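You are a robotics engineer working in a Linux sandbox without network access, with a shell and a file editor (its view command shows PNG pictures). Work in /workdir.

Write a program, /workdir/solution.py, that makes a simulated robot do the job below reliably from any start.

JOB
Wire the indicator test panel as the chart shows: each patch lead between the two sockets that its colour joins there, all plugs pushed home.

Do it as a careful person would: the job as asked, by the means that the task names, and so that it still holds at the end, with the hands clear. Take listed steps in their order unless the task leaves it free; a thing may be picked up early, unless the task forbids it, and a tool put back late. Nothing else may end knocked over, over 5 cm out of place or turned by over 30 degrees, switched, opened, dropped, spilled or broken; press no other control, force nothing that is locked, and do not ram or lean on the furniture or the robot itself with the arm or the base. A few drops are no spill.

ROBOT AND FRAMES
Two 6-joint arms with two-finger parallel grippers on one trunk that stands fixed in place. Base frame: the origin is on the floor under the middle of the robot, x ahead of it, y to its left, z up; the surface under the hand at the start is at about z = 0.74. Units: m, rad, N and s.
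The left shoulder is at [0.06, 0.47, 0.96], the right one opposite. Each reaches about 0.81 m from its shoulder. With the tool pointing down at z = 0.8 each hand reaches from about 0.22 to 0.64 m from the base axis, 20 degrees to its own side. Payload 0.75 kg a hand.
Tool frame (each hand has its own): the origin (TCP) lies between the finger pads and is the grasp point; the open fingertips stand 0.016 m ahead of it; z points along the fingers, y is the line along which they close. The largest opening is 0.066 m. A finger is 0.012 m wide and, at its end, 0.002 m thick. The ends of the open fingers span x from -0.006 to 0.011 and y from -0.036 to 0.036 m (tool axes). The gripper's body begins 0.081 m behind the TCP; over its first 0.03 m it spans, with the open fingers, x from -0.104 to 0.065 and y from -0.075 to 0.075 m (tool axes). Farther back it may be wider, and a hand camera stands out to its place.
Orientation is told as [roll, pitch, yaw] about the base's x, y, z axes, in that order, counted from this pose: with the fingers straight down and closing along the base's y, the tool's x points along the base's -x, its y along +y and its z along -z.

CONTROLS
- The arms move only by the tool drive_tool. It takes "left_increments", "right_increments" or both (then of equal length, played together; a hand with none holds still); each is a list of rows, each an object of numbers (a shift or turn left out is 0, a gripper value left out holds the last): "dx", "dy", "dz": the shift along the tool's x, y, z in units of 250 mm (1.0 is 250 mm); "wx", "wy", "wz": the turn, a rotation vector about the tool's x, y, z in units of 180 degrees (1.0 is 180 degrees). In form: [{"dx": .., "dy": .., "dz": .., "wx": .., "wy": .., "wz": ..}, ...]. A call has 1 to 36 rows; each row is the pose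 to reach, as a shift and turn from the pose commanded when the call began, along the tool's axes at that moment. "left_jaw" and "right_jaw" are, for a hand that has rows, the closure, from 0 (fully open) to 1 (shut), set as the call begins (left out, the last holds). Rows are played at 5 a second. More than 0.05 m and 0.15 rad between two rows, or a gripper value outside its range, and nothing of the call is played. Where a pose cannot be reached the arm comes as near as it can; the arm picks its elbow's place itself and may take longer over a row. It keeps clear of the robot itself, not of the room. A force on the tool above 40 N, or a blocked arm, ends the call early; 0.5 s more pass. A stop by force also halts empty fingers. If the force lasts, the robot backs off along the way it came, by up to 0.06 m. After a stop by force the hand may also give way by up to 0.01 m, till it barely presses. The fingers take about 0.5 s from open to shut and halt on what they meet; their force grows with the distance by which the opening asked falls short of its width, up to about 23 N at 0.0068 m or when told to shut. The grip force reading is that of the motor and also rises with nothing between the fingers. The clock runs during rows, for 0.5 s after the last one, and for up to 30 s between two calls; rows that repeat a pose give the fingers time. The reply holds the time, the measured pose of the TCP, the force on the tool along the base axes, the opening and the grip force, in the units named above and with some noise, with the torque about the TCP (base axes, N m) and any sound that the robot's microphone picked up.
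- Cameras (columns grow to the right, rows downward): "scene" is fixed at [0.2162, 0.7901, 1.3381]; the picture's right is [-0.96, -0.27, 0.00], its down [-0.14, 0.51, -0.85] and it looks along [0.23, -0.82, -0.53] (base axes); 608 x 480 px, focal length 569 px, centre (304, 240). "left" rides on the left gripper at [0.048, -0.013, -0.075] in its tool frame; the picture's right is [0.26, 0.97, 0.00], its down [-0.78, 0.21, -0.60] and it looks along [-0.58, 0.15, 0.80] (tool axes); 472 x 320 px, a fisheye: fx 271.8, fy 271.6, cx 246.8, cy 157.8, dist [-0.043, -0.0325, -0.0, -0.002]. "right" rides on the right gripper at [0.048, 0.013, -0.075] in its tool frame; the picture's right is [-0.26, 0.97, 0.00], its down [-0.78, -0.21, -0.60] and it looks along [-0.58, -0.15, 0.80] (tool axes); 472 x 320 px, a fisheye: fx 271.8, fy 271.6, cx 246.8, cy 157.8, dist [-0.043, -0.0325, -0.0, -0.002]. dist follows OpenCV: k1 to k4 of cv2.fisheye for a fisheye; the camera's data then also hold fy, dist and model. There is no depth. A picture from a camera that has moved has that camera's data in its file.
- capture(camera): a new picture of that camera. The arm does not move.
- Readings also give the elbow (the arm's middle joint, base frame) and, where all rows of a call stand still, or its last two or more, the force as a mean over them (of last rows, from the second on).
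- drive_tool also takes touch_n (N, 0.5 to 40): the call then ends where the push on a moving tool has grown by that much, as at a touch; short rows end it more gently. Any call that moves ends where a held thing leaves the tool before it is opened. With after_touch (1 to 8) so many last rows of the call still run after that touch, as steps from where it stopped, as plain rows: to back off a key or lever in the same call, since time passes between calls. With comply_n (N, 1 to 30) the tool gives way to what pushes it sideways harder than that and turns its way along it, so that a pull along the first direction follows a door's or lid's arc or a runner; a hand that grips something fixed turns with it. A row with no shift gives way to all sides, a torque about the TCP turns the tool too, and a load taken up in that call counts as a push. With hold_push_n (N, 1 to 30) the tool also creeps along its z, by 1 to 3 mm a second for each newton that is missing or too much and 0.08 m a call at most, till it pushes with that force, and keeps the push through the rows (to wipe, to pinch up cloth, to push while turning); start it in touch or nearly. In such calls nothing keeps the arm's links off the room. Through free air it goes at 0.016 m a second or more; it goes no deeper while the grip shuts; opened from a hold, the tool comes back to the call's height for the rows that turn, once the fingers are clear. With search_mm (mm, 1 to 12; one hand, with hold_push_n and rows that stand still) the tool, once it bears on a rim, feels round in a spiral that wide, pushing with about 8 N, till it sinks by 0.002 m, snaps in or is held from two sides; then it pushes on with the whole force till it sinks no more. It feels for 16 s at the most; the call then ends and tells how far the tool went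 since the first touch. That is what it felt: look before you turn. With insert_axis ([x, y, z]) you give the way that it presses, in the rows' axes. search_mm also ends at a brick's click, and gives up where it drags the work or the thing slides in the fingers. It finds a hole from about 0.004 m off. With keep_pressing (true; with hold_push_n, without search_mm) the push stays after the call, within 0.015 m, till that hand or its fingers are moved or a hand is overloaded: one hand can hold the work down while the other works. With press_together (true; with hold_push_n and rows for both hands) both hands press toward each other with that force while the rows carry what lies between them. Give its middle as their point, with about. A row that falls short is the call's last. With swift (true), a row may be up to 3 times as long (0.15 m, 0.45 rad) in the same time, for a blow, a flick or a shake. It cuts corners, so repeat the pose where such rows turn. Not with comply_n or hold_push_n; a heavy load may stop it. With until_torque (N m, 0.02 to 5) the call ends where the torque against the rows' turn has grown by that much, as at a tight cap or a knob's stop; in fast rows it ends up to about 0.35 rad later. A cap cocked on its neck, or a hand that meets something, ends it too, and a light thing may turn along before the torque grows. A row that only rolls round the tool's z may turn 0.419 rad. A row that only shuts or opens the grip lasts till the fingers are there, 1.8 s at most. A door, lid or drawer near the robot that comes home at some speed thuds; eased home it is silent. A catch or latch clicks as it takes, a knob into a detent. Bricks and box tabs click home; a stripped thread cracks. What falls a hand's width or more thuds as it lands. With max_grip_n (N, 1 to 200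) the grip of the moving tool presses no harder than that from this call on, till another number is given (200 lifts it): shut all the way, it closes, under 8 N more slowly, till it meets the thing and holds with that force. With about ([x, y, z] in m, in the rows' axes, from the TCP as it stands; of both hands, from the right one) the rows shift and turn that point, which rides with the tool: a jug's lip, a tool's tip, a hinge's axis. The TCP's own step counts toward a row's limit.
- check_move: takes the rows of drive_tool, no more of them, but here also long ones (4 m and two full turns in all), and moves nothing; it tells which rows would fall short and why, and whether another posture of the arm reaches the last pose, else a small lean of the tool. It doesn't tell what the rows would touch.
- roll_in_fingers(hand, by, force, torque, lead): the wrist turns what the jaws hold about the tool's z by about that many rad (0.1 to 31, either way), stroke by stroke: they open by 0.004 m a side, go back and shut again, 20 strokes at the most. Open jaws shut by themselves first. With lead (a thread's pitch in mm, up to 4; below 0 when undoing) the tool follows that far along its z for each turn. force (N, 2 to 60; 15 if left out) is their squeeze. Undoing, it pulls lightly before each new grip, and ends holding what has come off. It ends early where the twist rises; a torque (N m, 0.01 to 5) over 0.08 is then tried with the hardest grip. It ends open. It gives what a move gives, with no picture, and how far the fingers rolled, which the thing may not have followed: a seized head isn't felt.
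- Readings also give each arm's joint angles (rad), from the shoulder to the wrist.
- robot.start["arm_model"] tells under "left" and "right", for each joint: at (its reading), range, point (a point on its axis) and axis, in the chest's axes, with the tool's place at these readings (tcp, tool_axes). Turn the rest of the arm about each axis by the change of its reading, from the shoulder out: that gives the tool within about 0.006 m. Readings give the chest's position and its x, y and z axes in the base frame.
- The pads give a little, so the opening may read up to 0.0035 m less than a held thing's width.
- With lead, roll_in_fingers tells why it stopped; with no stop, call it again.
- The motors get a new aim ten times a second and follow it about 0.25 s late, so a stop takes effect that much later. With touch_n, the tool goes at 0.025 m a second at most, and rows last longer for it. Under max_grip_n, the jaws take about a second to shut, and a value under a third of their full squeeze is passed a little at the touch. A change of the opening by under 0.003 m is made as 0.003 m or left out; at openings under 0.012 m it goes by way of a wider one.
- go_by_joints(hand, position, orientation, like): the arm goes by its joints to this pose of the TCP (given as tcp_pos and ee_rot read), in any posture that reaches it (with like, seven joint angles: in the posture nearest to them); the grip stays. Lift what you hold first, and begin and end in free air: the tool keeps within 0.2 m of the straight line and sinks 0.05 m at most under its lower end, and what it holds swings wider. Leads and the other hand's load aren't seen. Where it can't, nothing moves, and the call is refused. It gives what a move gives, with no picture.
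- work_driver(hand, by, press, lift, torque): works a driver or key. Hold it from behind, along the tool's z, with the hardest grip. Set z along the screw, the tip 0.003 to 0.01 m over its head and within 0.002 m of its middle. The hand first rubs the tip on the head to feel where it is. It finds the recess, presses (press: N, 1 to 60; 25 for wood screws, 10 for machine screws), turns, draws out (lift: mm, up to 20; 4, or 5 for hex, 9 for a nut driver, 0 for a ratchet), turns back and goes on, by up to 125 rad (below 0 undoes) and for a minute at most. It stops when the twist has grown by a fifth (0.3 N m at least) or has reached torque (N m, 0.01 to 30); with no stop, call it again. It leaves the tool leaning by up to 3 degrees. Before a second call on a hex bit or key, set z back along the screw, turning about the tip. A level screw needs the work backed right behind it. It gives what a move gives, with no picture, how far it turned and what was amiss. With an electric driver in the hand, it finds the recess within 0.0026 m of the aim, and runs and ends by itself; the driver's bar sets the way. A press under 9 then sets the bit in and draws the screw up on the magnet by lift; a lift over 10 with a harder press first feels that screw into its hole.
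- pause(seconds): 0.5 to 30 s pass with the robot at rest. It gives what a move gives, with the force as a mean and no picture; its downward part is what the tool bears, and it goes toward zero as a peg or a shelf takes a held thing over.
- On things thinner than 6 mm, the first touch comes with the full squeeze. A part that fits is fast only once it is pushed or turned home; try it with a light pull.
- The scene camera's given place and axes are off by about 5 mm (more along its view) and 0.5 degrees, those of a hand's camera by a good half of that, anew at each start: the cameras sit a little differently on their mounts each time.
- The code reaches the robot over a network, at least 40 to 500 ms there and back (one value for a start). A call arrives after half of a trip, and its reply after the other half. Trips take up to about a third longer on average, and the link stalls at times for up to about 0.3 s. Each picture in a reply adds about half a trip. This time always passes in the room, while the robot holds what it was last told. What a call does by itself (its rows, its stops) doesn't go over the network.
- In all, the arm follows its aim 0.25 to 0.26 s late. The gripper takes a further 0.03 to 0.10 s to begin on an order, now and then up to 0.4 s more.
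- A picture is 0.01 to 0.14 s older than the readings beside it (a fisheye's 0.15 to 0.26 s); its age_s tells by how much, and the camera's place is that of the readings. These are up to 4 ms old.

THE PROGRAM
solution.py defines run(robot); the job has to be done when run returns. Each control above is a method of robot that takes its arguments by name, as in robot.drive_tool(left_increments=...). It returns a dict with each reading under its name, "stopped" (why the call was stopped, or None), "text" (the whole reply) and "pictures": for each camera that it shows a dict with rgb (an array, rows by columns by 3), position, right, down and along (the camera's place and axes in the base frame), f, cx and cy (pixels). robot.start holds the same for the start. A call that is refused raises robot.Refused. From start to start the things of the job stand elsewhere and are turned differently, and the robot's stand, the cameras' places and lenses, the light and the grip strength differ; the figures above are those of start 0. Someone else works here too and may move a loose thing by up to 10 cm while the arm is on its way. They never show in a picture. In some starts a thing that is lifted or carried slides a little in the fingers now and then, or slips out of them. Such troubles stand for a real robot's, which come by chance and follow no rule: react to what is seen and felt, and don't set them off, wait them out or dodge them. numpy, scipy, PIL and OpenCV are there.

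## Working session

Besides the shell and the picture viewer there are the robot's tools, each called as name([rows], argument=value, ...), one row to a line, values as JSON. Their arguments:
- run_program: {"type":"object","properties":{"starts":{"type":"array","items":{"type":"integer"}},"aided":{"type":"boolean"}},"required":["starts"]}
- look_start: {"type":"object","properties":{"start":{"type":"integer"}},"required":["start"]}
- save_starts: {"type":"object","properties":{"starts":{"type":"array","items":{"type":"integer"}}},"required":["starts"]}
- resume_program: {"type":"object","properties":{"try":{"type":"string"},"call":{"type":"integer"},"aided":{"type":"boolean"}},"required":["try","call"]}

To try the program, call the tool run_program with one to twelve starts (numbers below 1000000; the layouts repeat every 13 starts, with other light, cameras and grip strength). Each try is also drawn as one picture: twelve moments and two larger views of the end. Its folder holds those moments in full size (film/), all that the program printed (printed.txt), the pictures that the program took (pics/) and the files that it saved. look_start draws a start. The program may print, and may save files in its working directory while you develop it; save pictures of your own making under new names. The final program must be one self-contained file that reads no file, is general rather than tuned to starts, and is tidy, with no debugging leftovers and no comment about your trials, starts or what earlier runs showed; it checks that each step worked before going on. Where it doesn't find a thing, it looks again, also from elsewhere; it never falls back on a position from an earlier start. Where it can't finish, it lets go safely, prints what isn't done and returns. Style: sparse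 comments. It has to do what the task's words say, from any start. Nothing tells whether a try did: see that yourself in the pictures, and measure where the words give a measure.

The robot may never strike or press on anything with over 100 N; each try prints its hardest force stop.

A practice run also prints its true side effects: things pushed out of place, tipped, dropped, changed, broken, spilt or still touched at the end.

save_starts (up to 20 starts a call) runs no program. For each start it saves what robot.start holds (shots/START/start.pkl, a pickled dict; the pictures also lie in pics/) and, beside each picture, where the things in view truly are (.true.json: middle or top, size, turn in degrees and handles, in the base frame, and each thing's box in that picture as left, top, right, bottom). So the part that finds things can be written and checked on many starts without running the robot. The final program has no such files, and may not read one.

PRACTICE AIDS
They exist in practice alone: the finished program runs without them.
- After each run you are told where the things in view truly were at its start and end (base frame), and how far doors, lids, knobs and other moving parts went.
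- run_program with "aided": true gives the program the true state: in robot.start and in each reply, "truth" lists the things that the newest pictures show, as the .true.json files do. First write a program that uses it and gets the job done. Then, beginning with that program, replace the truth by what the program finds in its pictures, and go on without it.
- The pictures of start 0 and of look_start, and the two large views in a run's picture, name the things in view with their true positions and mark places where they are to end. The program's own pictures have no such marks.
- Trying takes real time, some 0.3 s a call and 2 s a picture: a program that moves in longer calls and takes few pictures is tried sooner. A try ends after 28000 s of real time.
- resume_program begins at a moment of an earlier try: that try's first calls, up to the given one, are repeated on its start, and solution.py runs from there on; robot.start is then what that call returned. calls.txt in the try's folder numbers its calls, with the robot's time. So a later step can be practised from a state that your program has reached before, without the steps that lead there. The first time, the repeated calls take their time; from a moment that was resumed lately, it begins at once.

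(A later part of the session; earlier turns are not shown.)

View /workdir/runs/016_start69/maps.png

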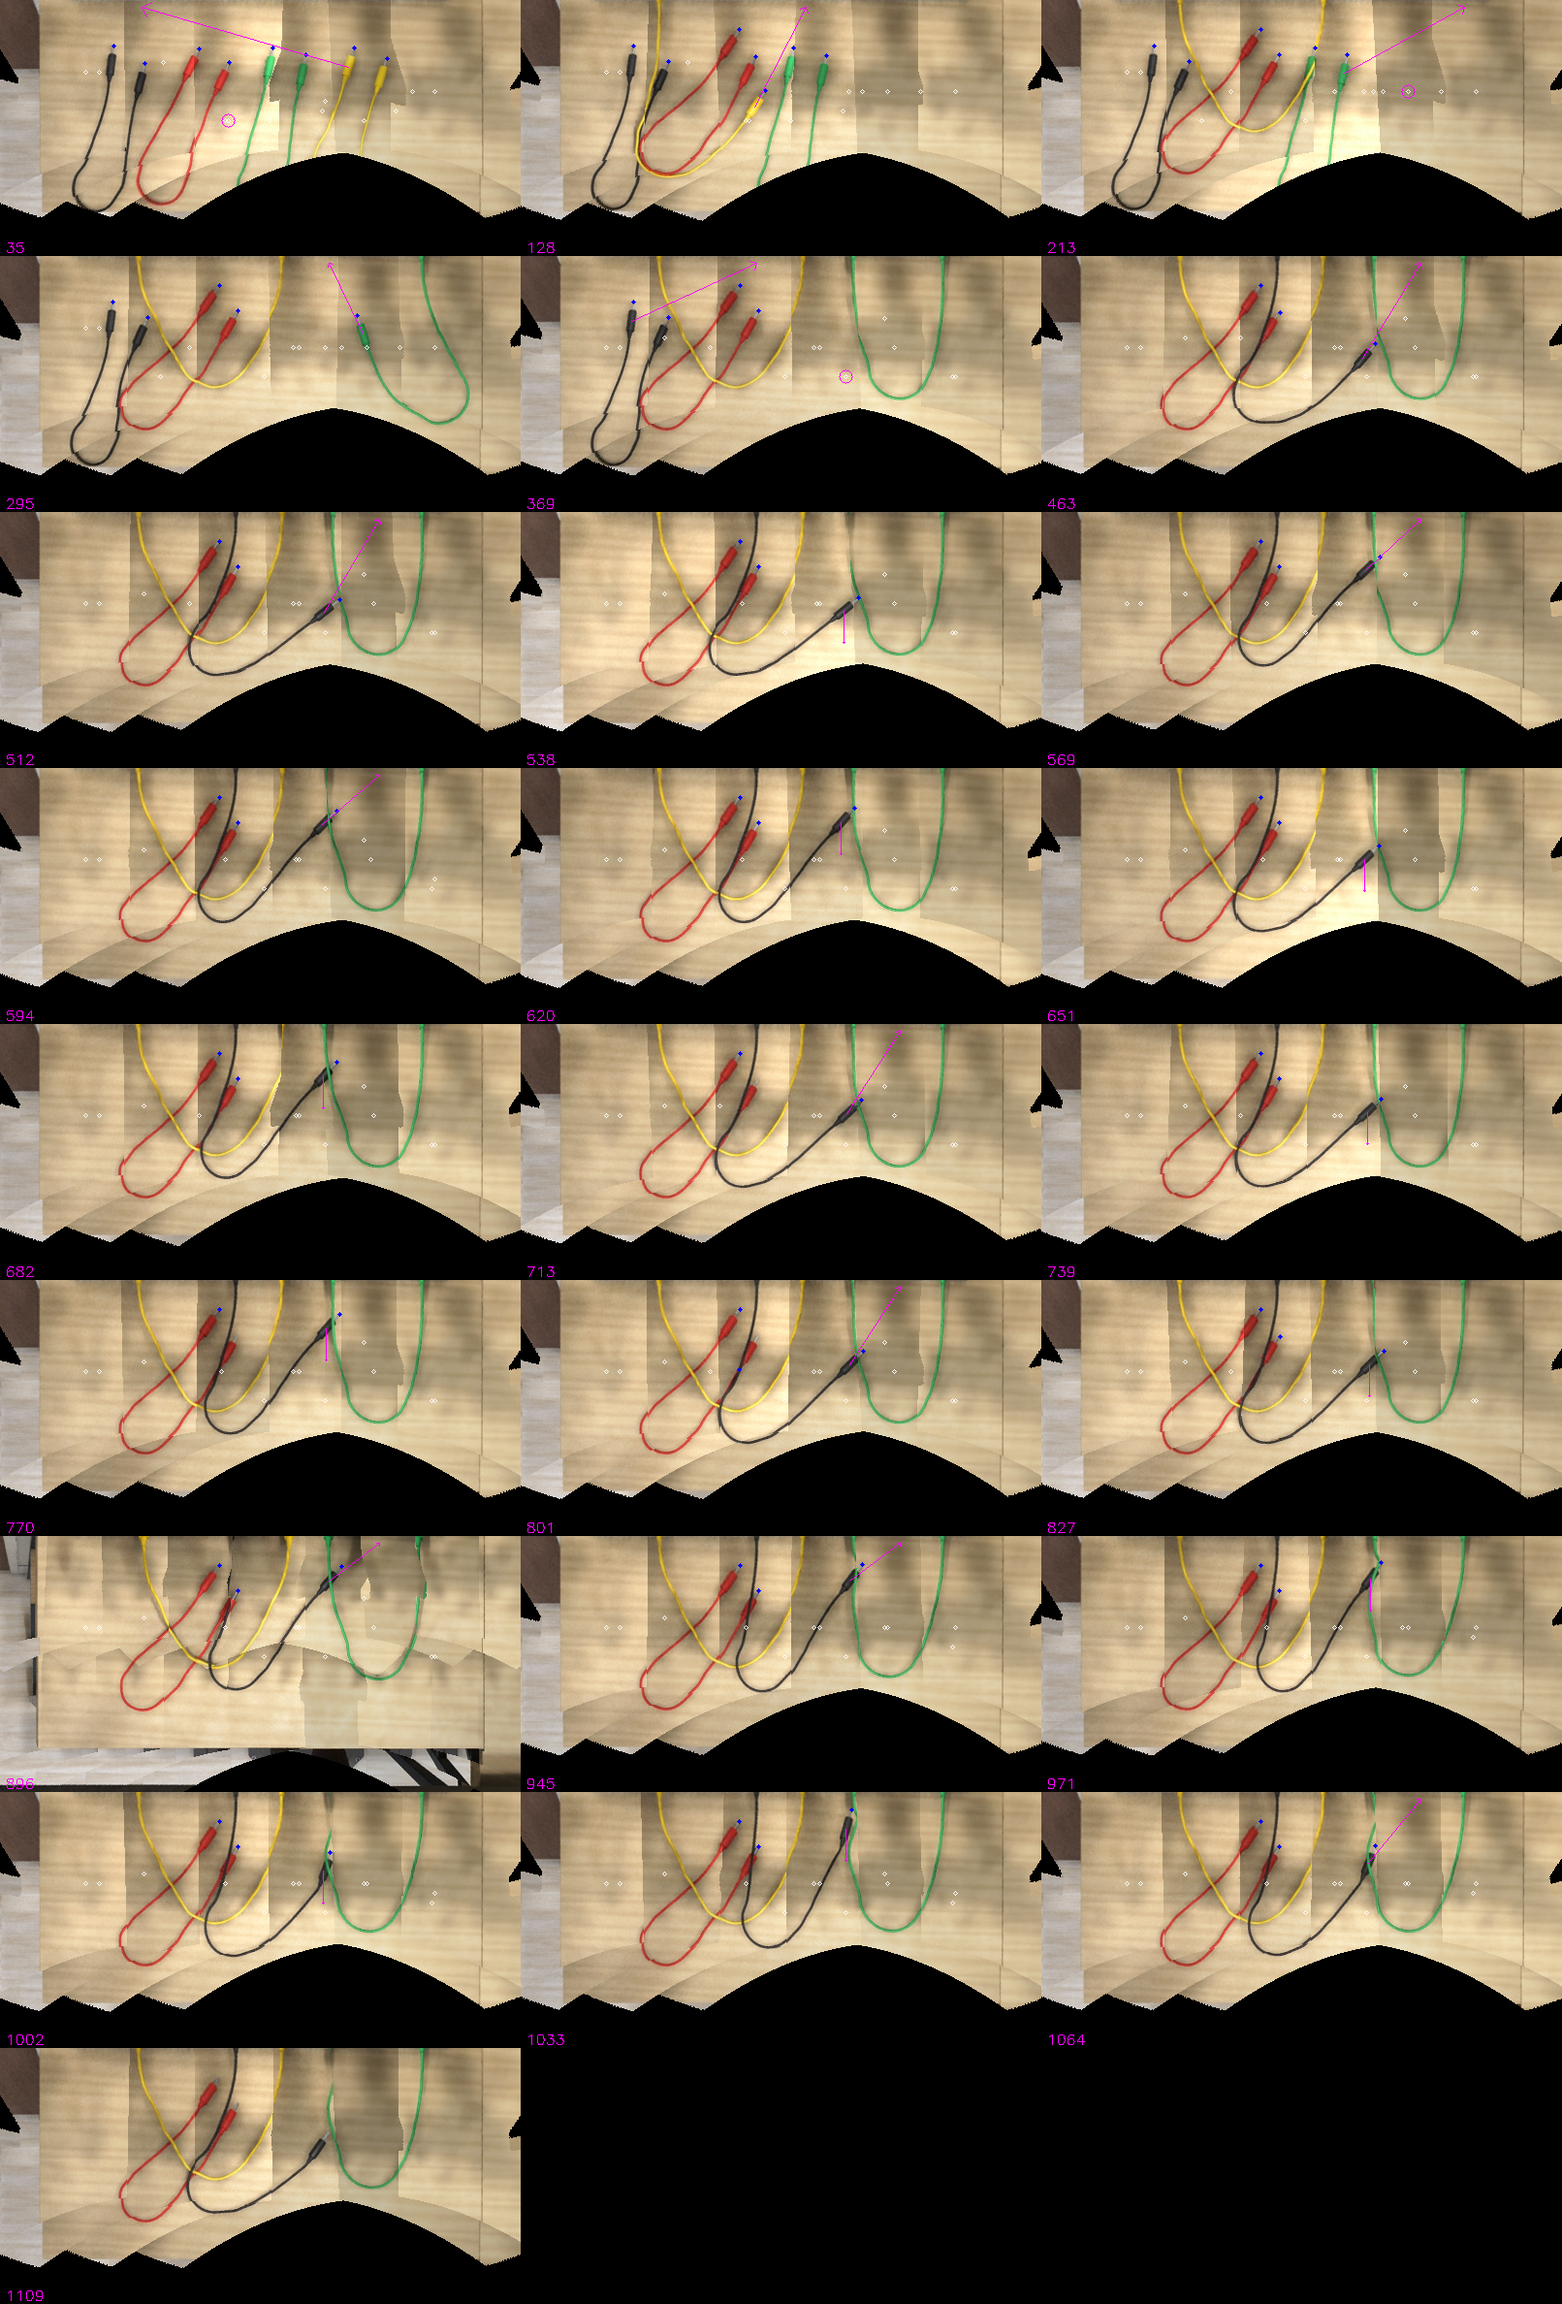

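```bash
cd /workdir; ls; wc -l src/*.py; ls dev; df -h /workdir | tail -1
```

```text
dev
pics
runs
shots
solution.py
src
start0
view
  162 src/10_geom.py
  163 src/20_panel.py
   53 src/25_chart.py
  118 src/30_plug.py
   87 src/35_table.py
  325 src/40_arm.py
  343 src/50_work.py
  172 src/60_plan.py
  330 src/70_job.py
 1753 total
build.sh
cam.py
collect.py
cu.py
e1.py
e2.py
e3.py
e4.py
e5.py
e6.py
e7.py
ed.py
errs.py
exp.sh
explib.py
finger.pkl
first.pkl
fit_finger.py
goerr.py
h1.py
hook.py
ins.py
joints.py
jt.py
jt2.py
lib.py
meas.pkl
meas.py
mont.py
mv.py
panelfits.pkl
plot.py
presses.py
rng.py
s1.py
s2.py
s3.py
s4.py
s5.py
s6.py
s7.py
s8.py
s9.py
sc.py
scenes.pkl
snaps.py
sock.pkl
sock.py
src_011
src_013
src_014
stops.py
t1.py
t2.py
t2b.py
t3.py
t4.py
t5.py
t6.py
t7.py
t8.py
t9.py
t_bundle.py
t_col.py
t_joint.py
t_joint2.py
t_panel.py
t_steps.py
t_x.py
u1.py
u2.py
u3.py
u4.py
v1.py
v2.py
v3.py
v4.py
v5.py
v6.py
vw.py
w1.py
w2.py
w3.py
w4.py
w5.py
w6.py
x1.py
/dev/vda        252G  9.7G   72G  12% /
```

```bash
cd /workdir; cat src/50_work.py
```

```text
# ---------------------------------------------------------------- taking and placing one plug

PAD = np.array([0.003, 0.0, 0.011])
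STRADDLE, WIDE = 0.022, 0.036
CARRY_Z, CORD_THICKNESS, CORD_BACK = 0.062, 0.004, 0.046
HELD_BACK = 0.012  # A hand that stays this far from its goal is held back by something.


class Grip:
    """How the fingers stand to a plug's body; back is counted from its front."""

    def __init__(self, tilt, lean=0.0, back=0.013, backward=False):
        self.tilt, self.lean, self.back, self.backward = tilt, lean, back, backward

    def pose(self, plug, height=0.0):
        """The tool's pose at a lying plug, with the lower fingertip this high over the table."""
        axes = tool_axes(self.tilt, plug.yaw + np.pi * self.backward, self.lean)
        place = plug.at(-self.back) - axes @ PAD
        up = unit(Z - axes[2, 1] * axes[:, 1])
        lowest = min((place + axes @ tip)[2] for tip in both_fingers(TIP_NEAR, STRADDLE))
        return place + up * (height - lowest) / up[2], axes


def refit(view, plug):
    """The lying plug's place as this view shows it."""
    plug = Plug(plug.colour, [*plug.front[:2], LYING_Z], heading(plug.yaw))
    fit = fit_plug(view, plug, (0.004, 0.004, 0.0005, 0.06, 0.01))
    if fit.share < 0.85:
        propped = [fit_plug(view, plug, (0.004, 0.004, 0.0008, 0.08, 0.12), 0.0, start=[0, 0, 0, 0, pitch, 0]) for pitch in (0, -0.17)]
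        fit = best_fit([fit] + propped)
    if fit.share < 0.6:
        fit = best_fit([fit] + [f for f in TableView(view).plugs(plug.colour) if f.plug.near(plug, 0.025) and f.plug.axis @ plug.axis > 0.8])
    plog('  lying', fit.plug.at(-0.012) * 1000, np.degrees([fit.plug.yaw, fit.plug.axis[2]]), round(fit.share, 2), int(fit.inliers.sum()), tstr(fit.plug))  #DBG
    if fit.inliers.sum() < 14 or fit.share < 0.45:
        raise Mishap(f"the {plug.colour} plug isn't where it was seen")
    return fit.plug


class Held:
    """A plug between the fingers, kept in the tool frame."""

    def __init__(self, hand, plug, grip):
        self.hand, self.grip, self.lay, self.ridden = hand, grip, plug, False
        plug = plug.seen_from(*hand.pose())
        self.measured = self.plug = Plug(plug.colour, plug.front * [1, 0, 1], plug.axis * [1, 0, 1])

    def now(self):
        return self.plug.carried(*self.hand.pose())

    def pose(self, front, axes):
        return front - axes @ self.plug.front, axes

    def is_held(self):
        return 0.0098 < self.hand.width < 0.0135

    def feel(self):
        if not self.is_held():
            raise Mishap(f"the {self.plug.colour} plug has slipped from the fingers")

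    def _fit(self, view, spreads, start=None):
        place, axes = self.hand.pose()
        return fit_plug(view, self.measured.carried(place, axes), spreads, -self.grip.back, start=start, up=-axes[:, 2])

    def _unmoved(self, view):
        fit = self._fit(view, (0.0007, 0.0007, 0.0007, 0.02, 0.015))
        if fit.share > 0.5 and fit.surprise < 4:
            self.plug = fit.plug.seen_from(*self.hand.pose())
        p = fit.plug; plog('  held tip', p.at(PIN) * 1000, 'mid', p.at(-0.012) * 1000, 'yp', np.degrees([p.yaw, np.arcsin(p.axis[2])]), 'x', fit.x[:3] * 1000, round(fit.share, 2), int(fit.inliers.sum()), round(fit.surprise, 1), tstr(p))  #DBG
        return fit.share > 0.5 and fit.surprise < 4 and fit.share

    def unmoved(self):
        """Looks whether the plug still sits as it was measured."""
        self.feel()
        return self._unmoved(self.hand.look())

    def _measure(self, view):
        """Tells whether the plug shows clearly, with no cord on it between the fingers or before them."""
        share = self._unmoved(view)
        aheads = (0,) if share > 0.8 else (0, -0.004, 0.004, -0.008, 0.008)
        body = best_fit([self._fit(view, (0.004, 0.0007, 0.002, 0.03, 0.2), [ahead, 0, 0, 0, pitch, 0])
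                         for ahead in aheads for pitch in (0, -0.25, 0.25)])
        place, axes = self.hand.pose()
        behind = (riders(view, body.plug) - place) @ axes[:, 0]
        self.ridden = np.any(behind > PAD[0])
        if len(behind): plog('  RIDER', behind.min() * 1000, behind.max() * 1000, round(body.share, 2))  #DBG
        if body.share < 0.55 or np.any(behind <= PAD[0]):
            if not len(behind): plog('  BADFIT', round(body.share, 2))  #DBG
            return False
        plug = fit_pin(view, body)
        if plug or share < 0.8 or abs(body.x[4]) > 0.06:
            self.measured = self.plug = (plug or body.plug).seen_from(place, axes)
        p = self.now(); plog('  measured', p.at(PIN) * 1000, 'yp', np.degrees([p.yaw, np.arcsin(p.axis[2])]), 'x', body.x[:3] * 1000, np.degrees(body.x[4]), round(body.share, 2), plug is not None)  #DBG
        return True

    def _shed(self):
        """Dips the pin and draws it back, so that a cord that rides on it falls off."""
        (place, axes), ahead = self.hand.pose(), heading(self.now().yaw)
        dipped = turn(0.5 * np.cross(Z, ahead)) @ axes
        back = place - 0.025 * ahead + 0.004 * Z
        poses = [pose for pose in ((place + 0.004 * Z, dipped), (back, dipped), (back, axes)) if np.isfinite(self.hand.strain(*pose))]
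        if poses:
            self.hand.move(*poses, step=0.008, slack=HELD_BACK)

    def measure(self):
        """Finds how the plug sits in the fingers; done over the table, against which its pin shows."""
        for attempt in range(3):
            if attempt:
                self._shed()
            self.feel()
            if self._measure(self.hand.look()):
                return
            if self.ridden:
                break
        raise Mishap(f"the {self.plug.colour} plug doesn't sit clear in the fingers")


def straddle(hand, plug, grip, shallow):
    """Lowers the open fingers round a lying plug; shallow keeps their tips above a cord that lies beside it."""
    hand.move(grip.pose(plug, 0.1), grip.pose(plug, 0.055), width=WIDE)
    for height in (0.028, 0.016):
        plug = refit(hand.look(), plug)
        hand.move(grip.pose(plug, height), step=0.01, slack=HELD_BACK)
    plug = refit(hand.look(), plug)
    hand.move(grip.pose(plug, CORD_THICKNESS * shallow), step=0.006, width=STRADDLE, slack=HELD_BACK)
    if not shallow:
        hand.move(grip.pose(plug, -0.001), push=-2.0 * Z)
    return refit(hand.look(), plug)


def take(hand, plug, grip, shallow):
    held = Held(hand, straddle(hand, plug, grip, shallow), grip)
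    plog('  before grip', held.lay.seen_from(*hand.pose()).at(-grip.back) * 1000)  #DBG
    hand.grip(0.0)
    plog('  grip', hand.width)  #DBG
    if not 0.0102 < hand.width < 0.0124:
        raise Mishap(f"the fingers didn't close on the {plug.colour} plug alone")
    return held


def tug(hand, plug, grip):
    """Draws a plug that can't be gripped where it lies over the table by its cord."""
    plug = straddle(hand, plug, grip, shallow=False)
    hand.grip(0.0)
    plog('  tug', hand.width)  #DBG
    place, axes = grip.pose(plug, 0.004)
    way = -X if place[0] > -0.15 else X
    for distance in (0.0, 0.02, 0.04, 0.06):
        hand.move((place + distance * way, axes), step=0.007, slack=HELD_BACK)


def lift(held):
    plug = held.now()
    held.hand.move(held.grip.pose(plug, 0.005), held.grip.pose(plug, 0.02), step=0.007, slack=HELD_BACK)
    held.measure()
    place, axes = held.hand.pose()
    held.hand.move((place + (CARRY_Z - held.now().middle[2]) * Z, axes), step=0.012, rest=0)


def put_down(held, spot, grip):
    hand = held.hand
    hand.move(grip.pose(spot, CARRY_Z - 0.01), step=0.02)
    hand.move(grip.pose(spot, 0.02), step=0.015)
    held.unmoved()
    hand.move(grip.pose(spot, 0.0), step=0.006)
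    hand.grip(STRADDLE)


# ---------------------------------------------------------------- hoisting a lead

# A lead hangs straight down from a point this far behind the held plug's front, and reaches this far below it.
HOOK, HANG = 0.10, 0.42
TOPPLE, TABLE_EDGE = 0.028, -0.31


def nose_up(hand, point, lever, tilt=80):
    """The cost and the pose, about this many degrees from fingers down, that bring a point of the tool to a place."""
    offset = hand.origin + point - hand.linkage.points[1]
    best = (np.inf, None)
    for degrees in sorted(range(20, 91, 10), key=lambda d: abs(d - tilt)):
        cost = 0.02 * abs(degrees - tilt)
        if cost < best[0]:
            axes = tool_axes(np.radians(degrees), np.arctan2(offset[1], offset[0]) * (degrees - 20) / 75)
            pose = (point - axes @ lever, axes)
            best = min(best, (cost + hand.strain(*pose), pose), key=lambda b: b[0])
    return best


def raised(held, point, behind, tilt=80):
    pose = nose_up(held.hand, point, held.plug.at(-behind), tilt)[1]
    if pose is None:
        raise Mishap(f"a place is out of the {held.hand.name} arm's reach")
    return pose


def touchdown(landing):
    """Where the pin of a hanging plug has to meet the table, for the plug to topple onto the landing place."""
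    return landing.middle * [1, 1, 0] + TOPPLE * X


def rear_up(held):
    """Raises the plug toward the panel with its pin upward, so that a cord across its rear slides off."""
    hand, (x, y, _) = held.hand, held.now().middle
    hand.move(raised(held, np.array([min(x + 0.05, -0.075), y, 0.11]), BODY / 2), step=0.012, slack=HELD_BACK)
    held.feel()
    view = hand.picture()
    view.clear[finger_mask(view, hand.width)] = 0
    note_view(hand, hand.in_room(view), hand.pose())  #DBG
    if len(riders(view, held.plug, foremost=-0.002)):
        raise Mishap(f"a cord has caught on the {held.plug.colour} plug")


def hoist(held, landing):
    """Raises the plug till its lead hangs free of the others; in steps while a plugged lead could hold the hand back."""
    hand, (x, y, _) = held.hand, held.now().middle
    for z in np.arange(0.125, 0.27, 0.015):
        hand.move(raised(held, np.array([x, y, z]), BODY / 2), step=0.008, rest=1, slack=HELD_BACK)
    over = touchdown(landing) + (HANG + 0.025) * Z
    tops = np.linspace([*held.now().at(-HOOK)[:2], HANG + 0.045], over, 5)
    top = next((top for top in tops if nose_up(hand, top, held.plug.at(-HOOK))[0] < 1), over)
    hand.move(raised(held, top, HOOK), step=0.015)
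    held.feel()
    hand.move(raised(held, over, HOOK), step=0.01, rest=5)


def lay_out(held, landing, goal):
    """Lowers a hanging lead so that its free plug lies pin forward, and lays the cord in a bow toward the goal."""
    start = touchdown(landing)
    back, aside = -min(0.17, start[0] - TABLE_EDGE), goal.middle[1] - start[1]
    way = (((0, 0, HANG + 0.005), 80), ((0.6 * back, 0, HANG + 0.5 * back), 80), ((back, 0, HANG + 0.88 * back), 70),
           ((back - 0.02, 0.6 * aside, 0.16), 50), ((back, aside, 0.11), 30))
    held.hand.move(*[raised(held, start + offset, HOOK, tilt) for offset, tilt in way], step=0.011)
    held.feel()


# ---------------------------------------------------------------- plugging in

AIM_OFFSETS = 0.001 * np.array([[0, 0, 0.4], [0, 0, 0.4], [0, 0, 1.6], [0, 0, -0.8], [0, 0, 2.8]])


def bring_to_socket(held, hole, axes):
    """Brings the pin's tip in front of the hole, always moving toward it; gives the tool's axes, or None if that failed."""
    hand = held.hand
    for gap in (0.035, 0.018, 0.009, 0.004, 0.002):
        if gap > 0.01:
            axes = turn(np.cross(axes @ held.plug.axis, X)) @ axes
            if not np.isfinite(hand.strain(*held.pose(hole - 0.004 * X, axes))):
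                raise Mishap(f"the {held.plug.colour} plug has turned too far in the fingers")
        hand.move(held.pose(hole - (PIN + gap) * X, axes), step=0.01 if gap > 0.02 else 0.005)
        if not held.unmoved():
            return None
    return axes if np.linalg.norm((held.now().at(PIN) - hole)[1:]) < 0.002 else None


def feed_in(held, hole, axes):
    """Pushes the pin in as far as a moderate force takes it; gives the depth."""
    hand = held.hand
    force, trim, depth, sways = 0.0, np.zeros(3), held.now().at(PIN)[0], [2.5, 3.5, 4.5]
    for _ in range(20):
        pose = held.pose(hole + trim + (depth + 0.0025 - PIN) * X, axes)
        try:
            if depth < 0.0025 and force > 5 and sways:
                hand.rock(pose, 3.0 * X, sways.pop(0))
                force = 5.0
            else:
                hand.move(pose, push=force * X)
        except Mishap:
            break
        held.feel()
        tip = held.now().at(PIN)
        force += 2.5 * (tip[0] - depth < 0.001)
        depth = tip[0]
        trim = np.clip(trim + 0.5 * (hole - tip) * [0, 1, 1], -0.0015, 0.0015)
        plog('  feed', force, len(sways), 'depth', depth * 1000, 'off', (tip - hole)[1:] * 1000, tstr(held.now()))  #DBG
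        if depth > 0.0085 or force > (13 if depth > 0.0025 else 10):
            break
    hand.move(hand.pose(), push=0 * X)
    held.unmoved()
    return held.now().at(PIN)[0]


def plug_in(held, socket, lean):
    """Sets the plug into the socket and lets go of it; gives the pin's depth."""
    hand, axes = held.hand, tool_axes(held.grip.tilt, 0.0, lean)
    lane = socket_place(socket) - 0.09 * X
    hand.move(held.pose(lane + (CARRY_Z - SOCKET_Z) * Z, axes), step=0.02, rest=0)
    for offset in AIM_OFFSETS:
        hand.move(held.pose(lane, axes), step=0.01)
        held.measure()
        hole = socket_place(socket) + offset
        aligned = bring_to_socket(held, hole, axes)
        depth = 0.0 if aligned is None else feed_in(held, hole, aligned)
        if depth > 0.0055:
            hand.grip(STRADDLE)
            return depth
        place, present = hand.pose()
        hand.move((place - 0.02 * X, present), step=0.006, rest=0)
    raise Mishap(f"the {held.plug.colour} plug didn't go into {SOCKET_NAMES[socket]}")


def gap_at_socket(view, colour, socket):
    """How far a plug of this colour stands out of the socket; None if there is none."""
    guess = Plug(colour, socket_place(socket) - 0.003 * X, X)
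    fit = best_fit([fit_plug(view, guess, (0.005, 0.0004, 0.0004, 0.02, 0.02), 0.0, (5, 3, 2, 1.5), [ahead, 0, 0, 0, 0, 0])
                    for ahead in (0.003, -0.001, -0.006)])
    p = fit.plug; plog('  socket', socket, 'gap', -p.front[0] * 1000, (p.front - socket_place(socket))[1:] * 1000, np.degrees([p.yaw, np.arcsin(p.axis[2])]), round(fit.share, 2), int(fit.inliers.sum()), tstr(p))  #DBG
    share = fit.inliers[~fit.front_rim].sum() / max(1, fit.visible[~fit.front_rim].sum())
    return -fit.plug.front[0] if share > 0.62 and fit.inliers.sum() >= 22 else None


SEAT_TILT, SEAT_WIDTH = np.radians(20), 0.0065
SHOULDER_TOUCH = np.array([-0.003, 0.0, 0.0115])


def seat_pose(socket, lean, gap, above=0.0):
    """The pose in which the fingers' front edges touch the rear of a plug's body that is this far from home."""
    axes = tool_axes(SEAT_TILT, 0.0, lean)
    return socket_place(socket) - (BODY + gap) * X - axes @ SHOULDER_TOUCH + above * unit(Z - axes[2, 1] * axes[:, 1]), axes


def press_home(hand, socket, lean, gap, force):
    """Straddles the plug's neck and pushes on its body's rear, ever harder from this force on; gives the last force."""
    hand.move(seat_pose(socket, lean, gap + 0.012), step=0.01, width=STRADDLE)
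    for behind in (0.007, 0.004):
        hand.look()
        hand.move(seat_pose(socket, lean, gap + behind), step=0.005)
    hand.look()
    hand.grip(SEAT_WIDTH)
    home, axes = seat_pose(socket, lean, 0.0)
    hand.move(seat_pose(socket, lean, gap), step=0.003, push=4.0 * X)
    aside, left = np.zeros(3), (home - hand.pose()[0])[0]
    for force in np.arange(force, 36, 3):
        hand.rock((home - (left - 0.002) * X, axes), force * X + aside, 4.0)
        miss = home - hand.pose()[0]
        plog('  press', force, 'miss', miss * 1000, 'F', hand.force, hand.width, socket in hand.snapped, tstr(Plug('', socket_place(socket), X)))  #DBG
        if socket in hand.snapped or miss[0] < 0.0005:
            break
        left = miss[0]
        aside = np.clip(aside + 1500 * miss * [0, 1, 1], -5, 5)
    hand.move(hand.pose(), push=0 * X)
    hand.grip(STRADDLE)
    return force
```

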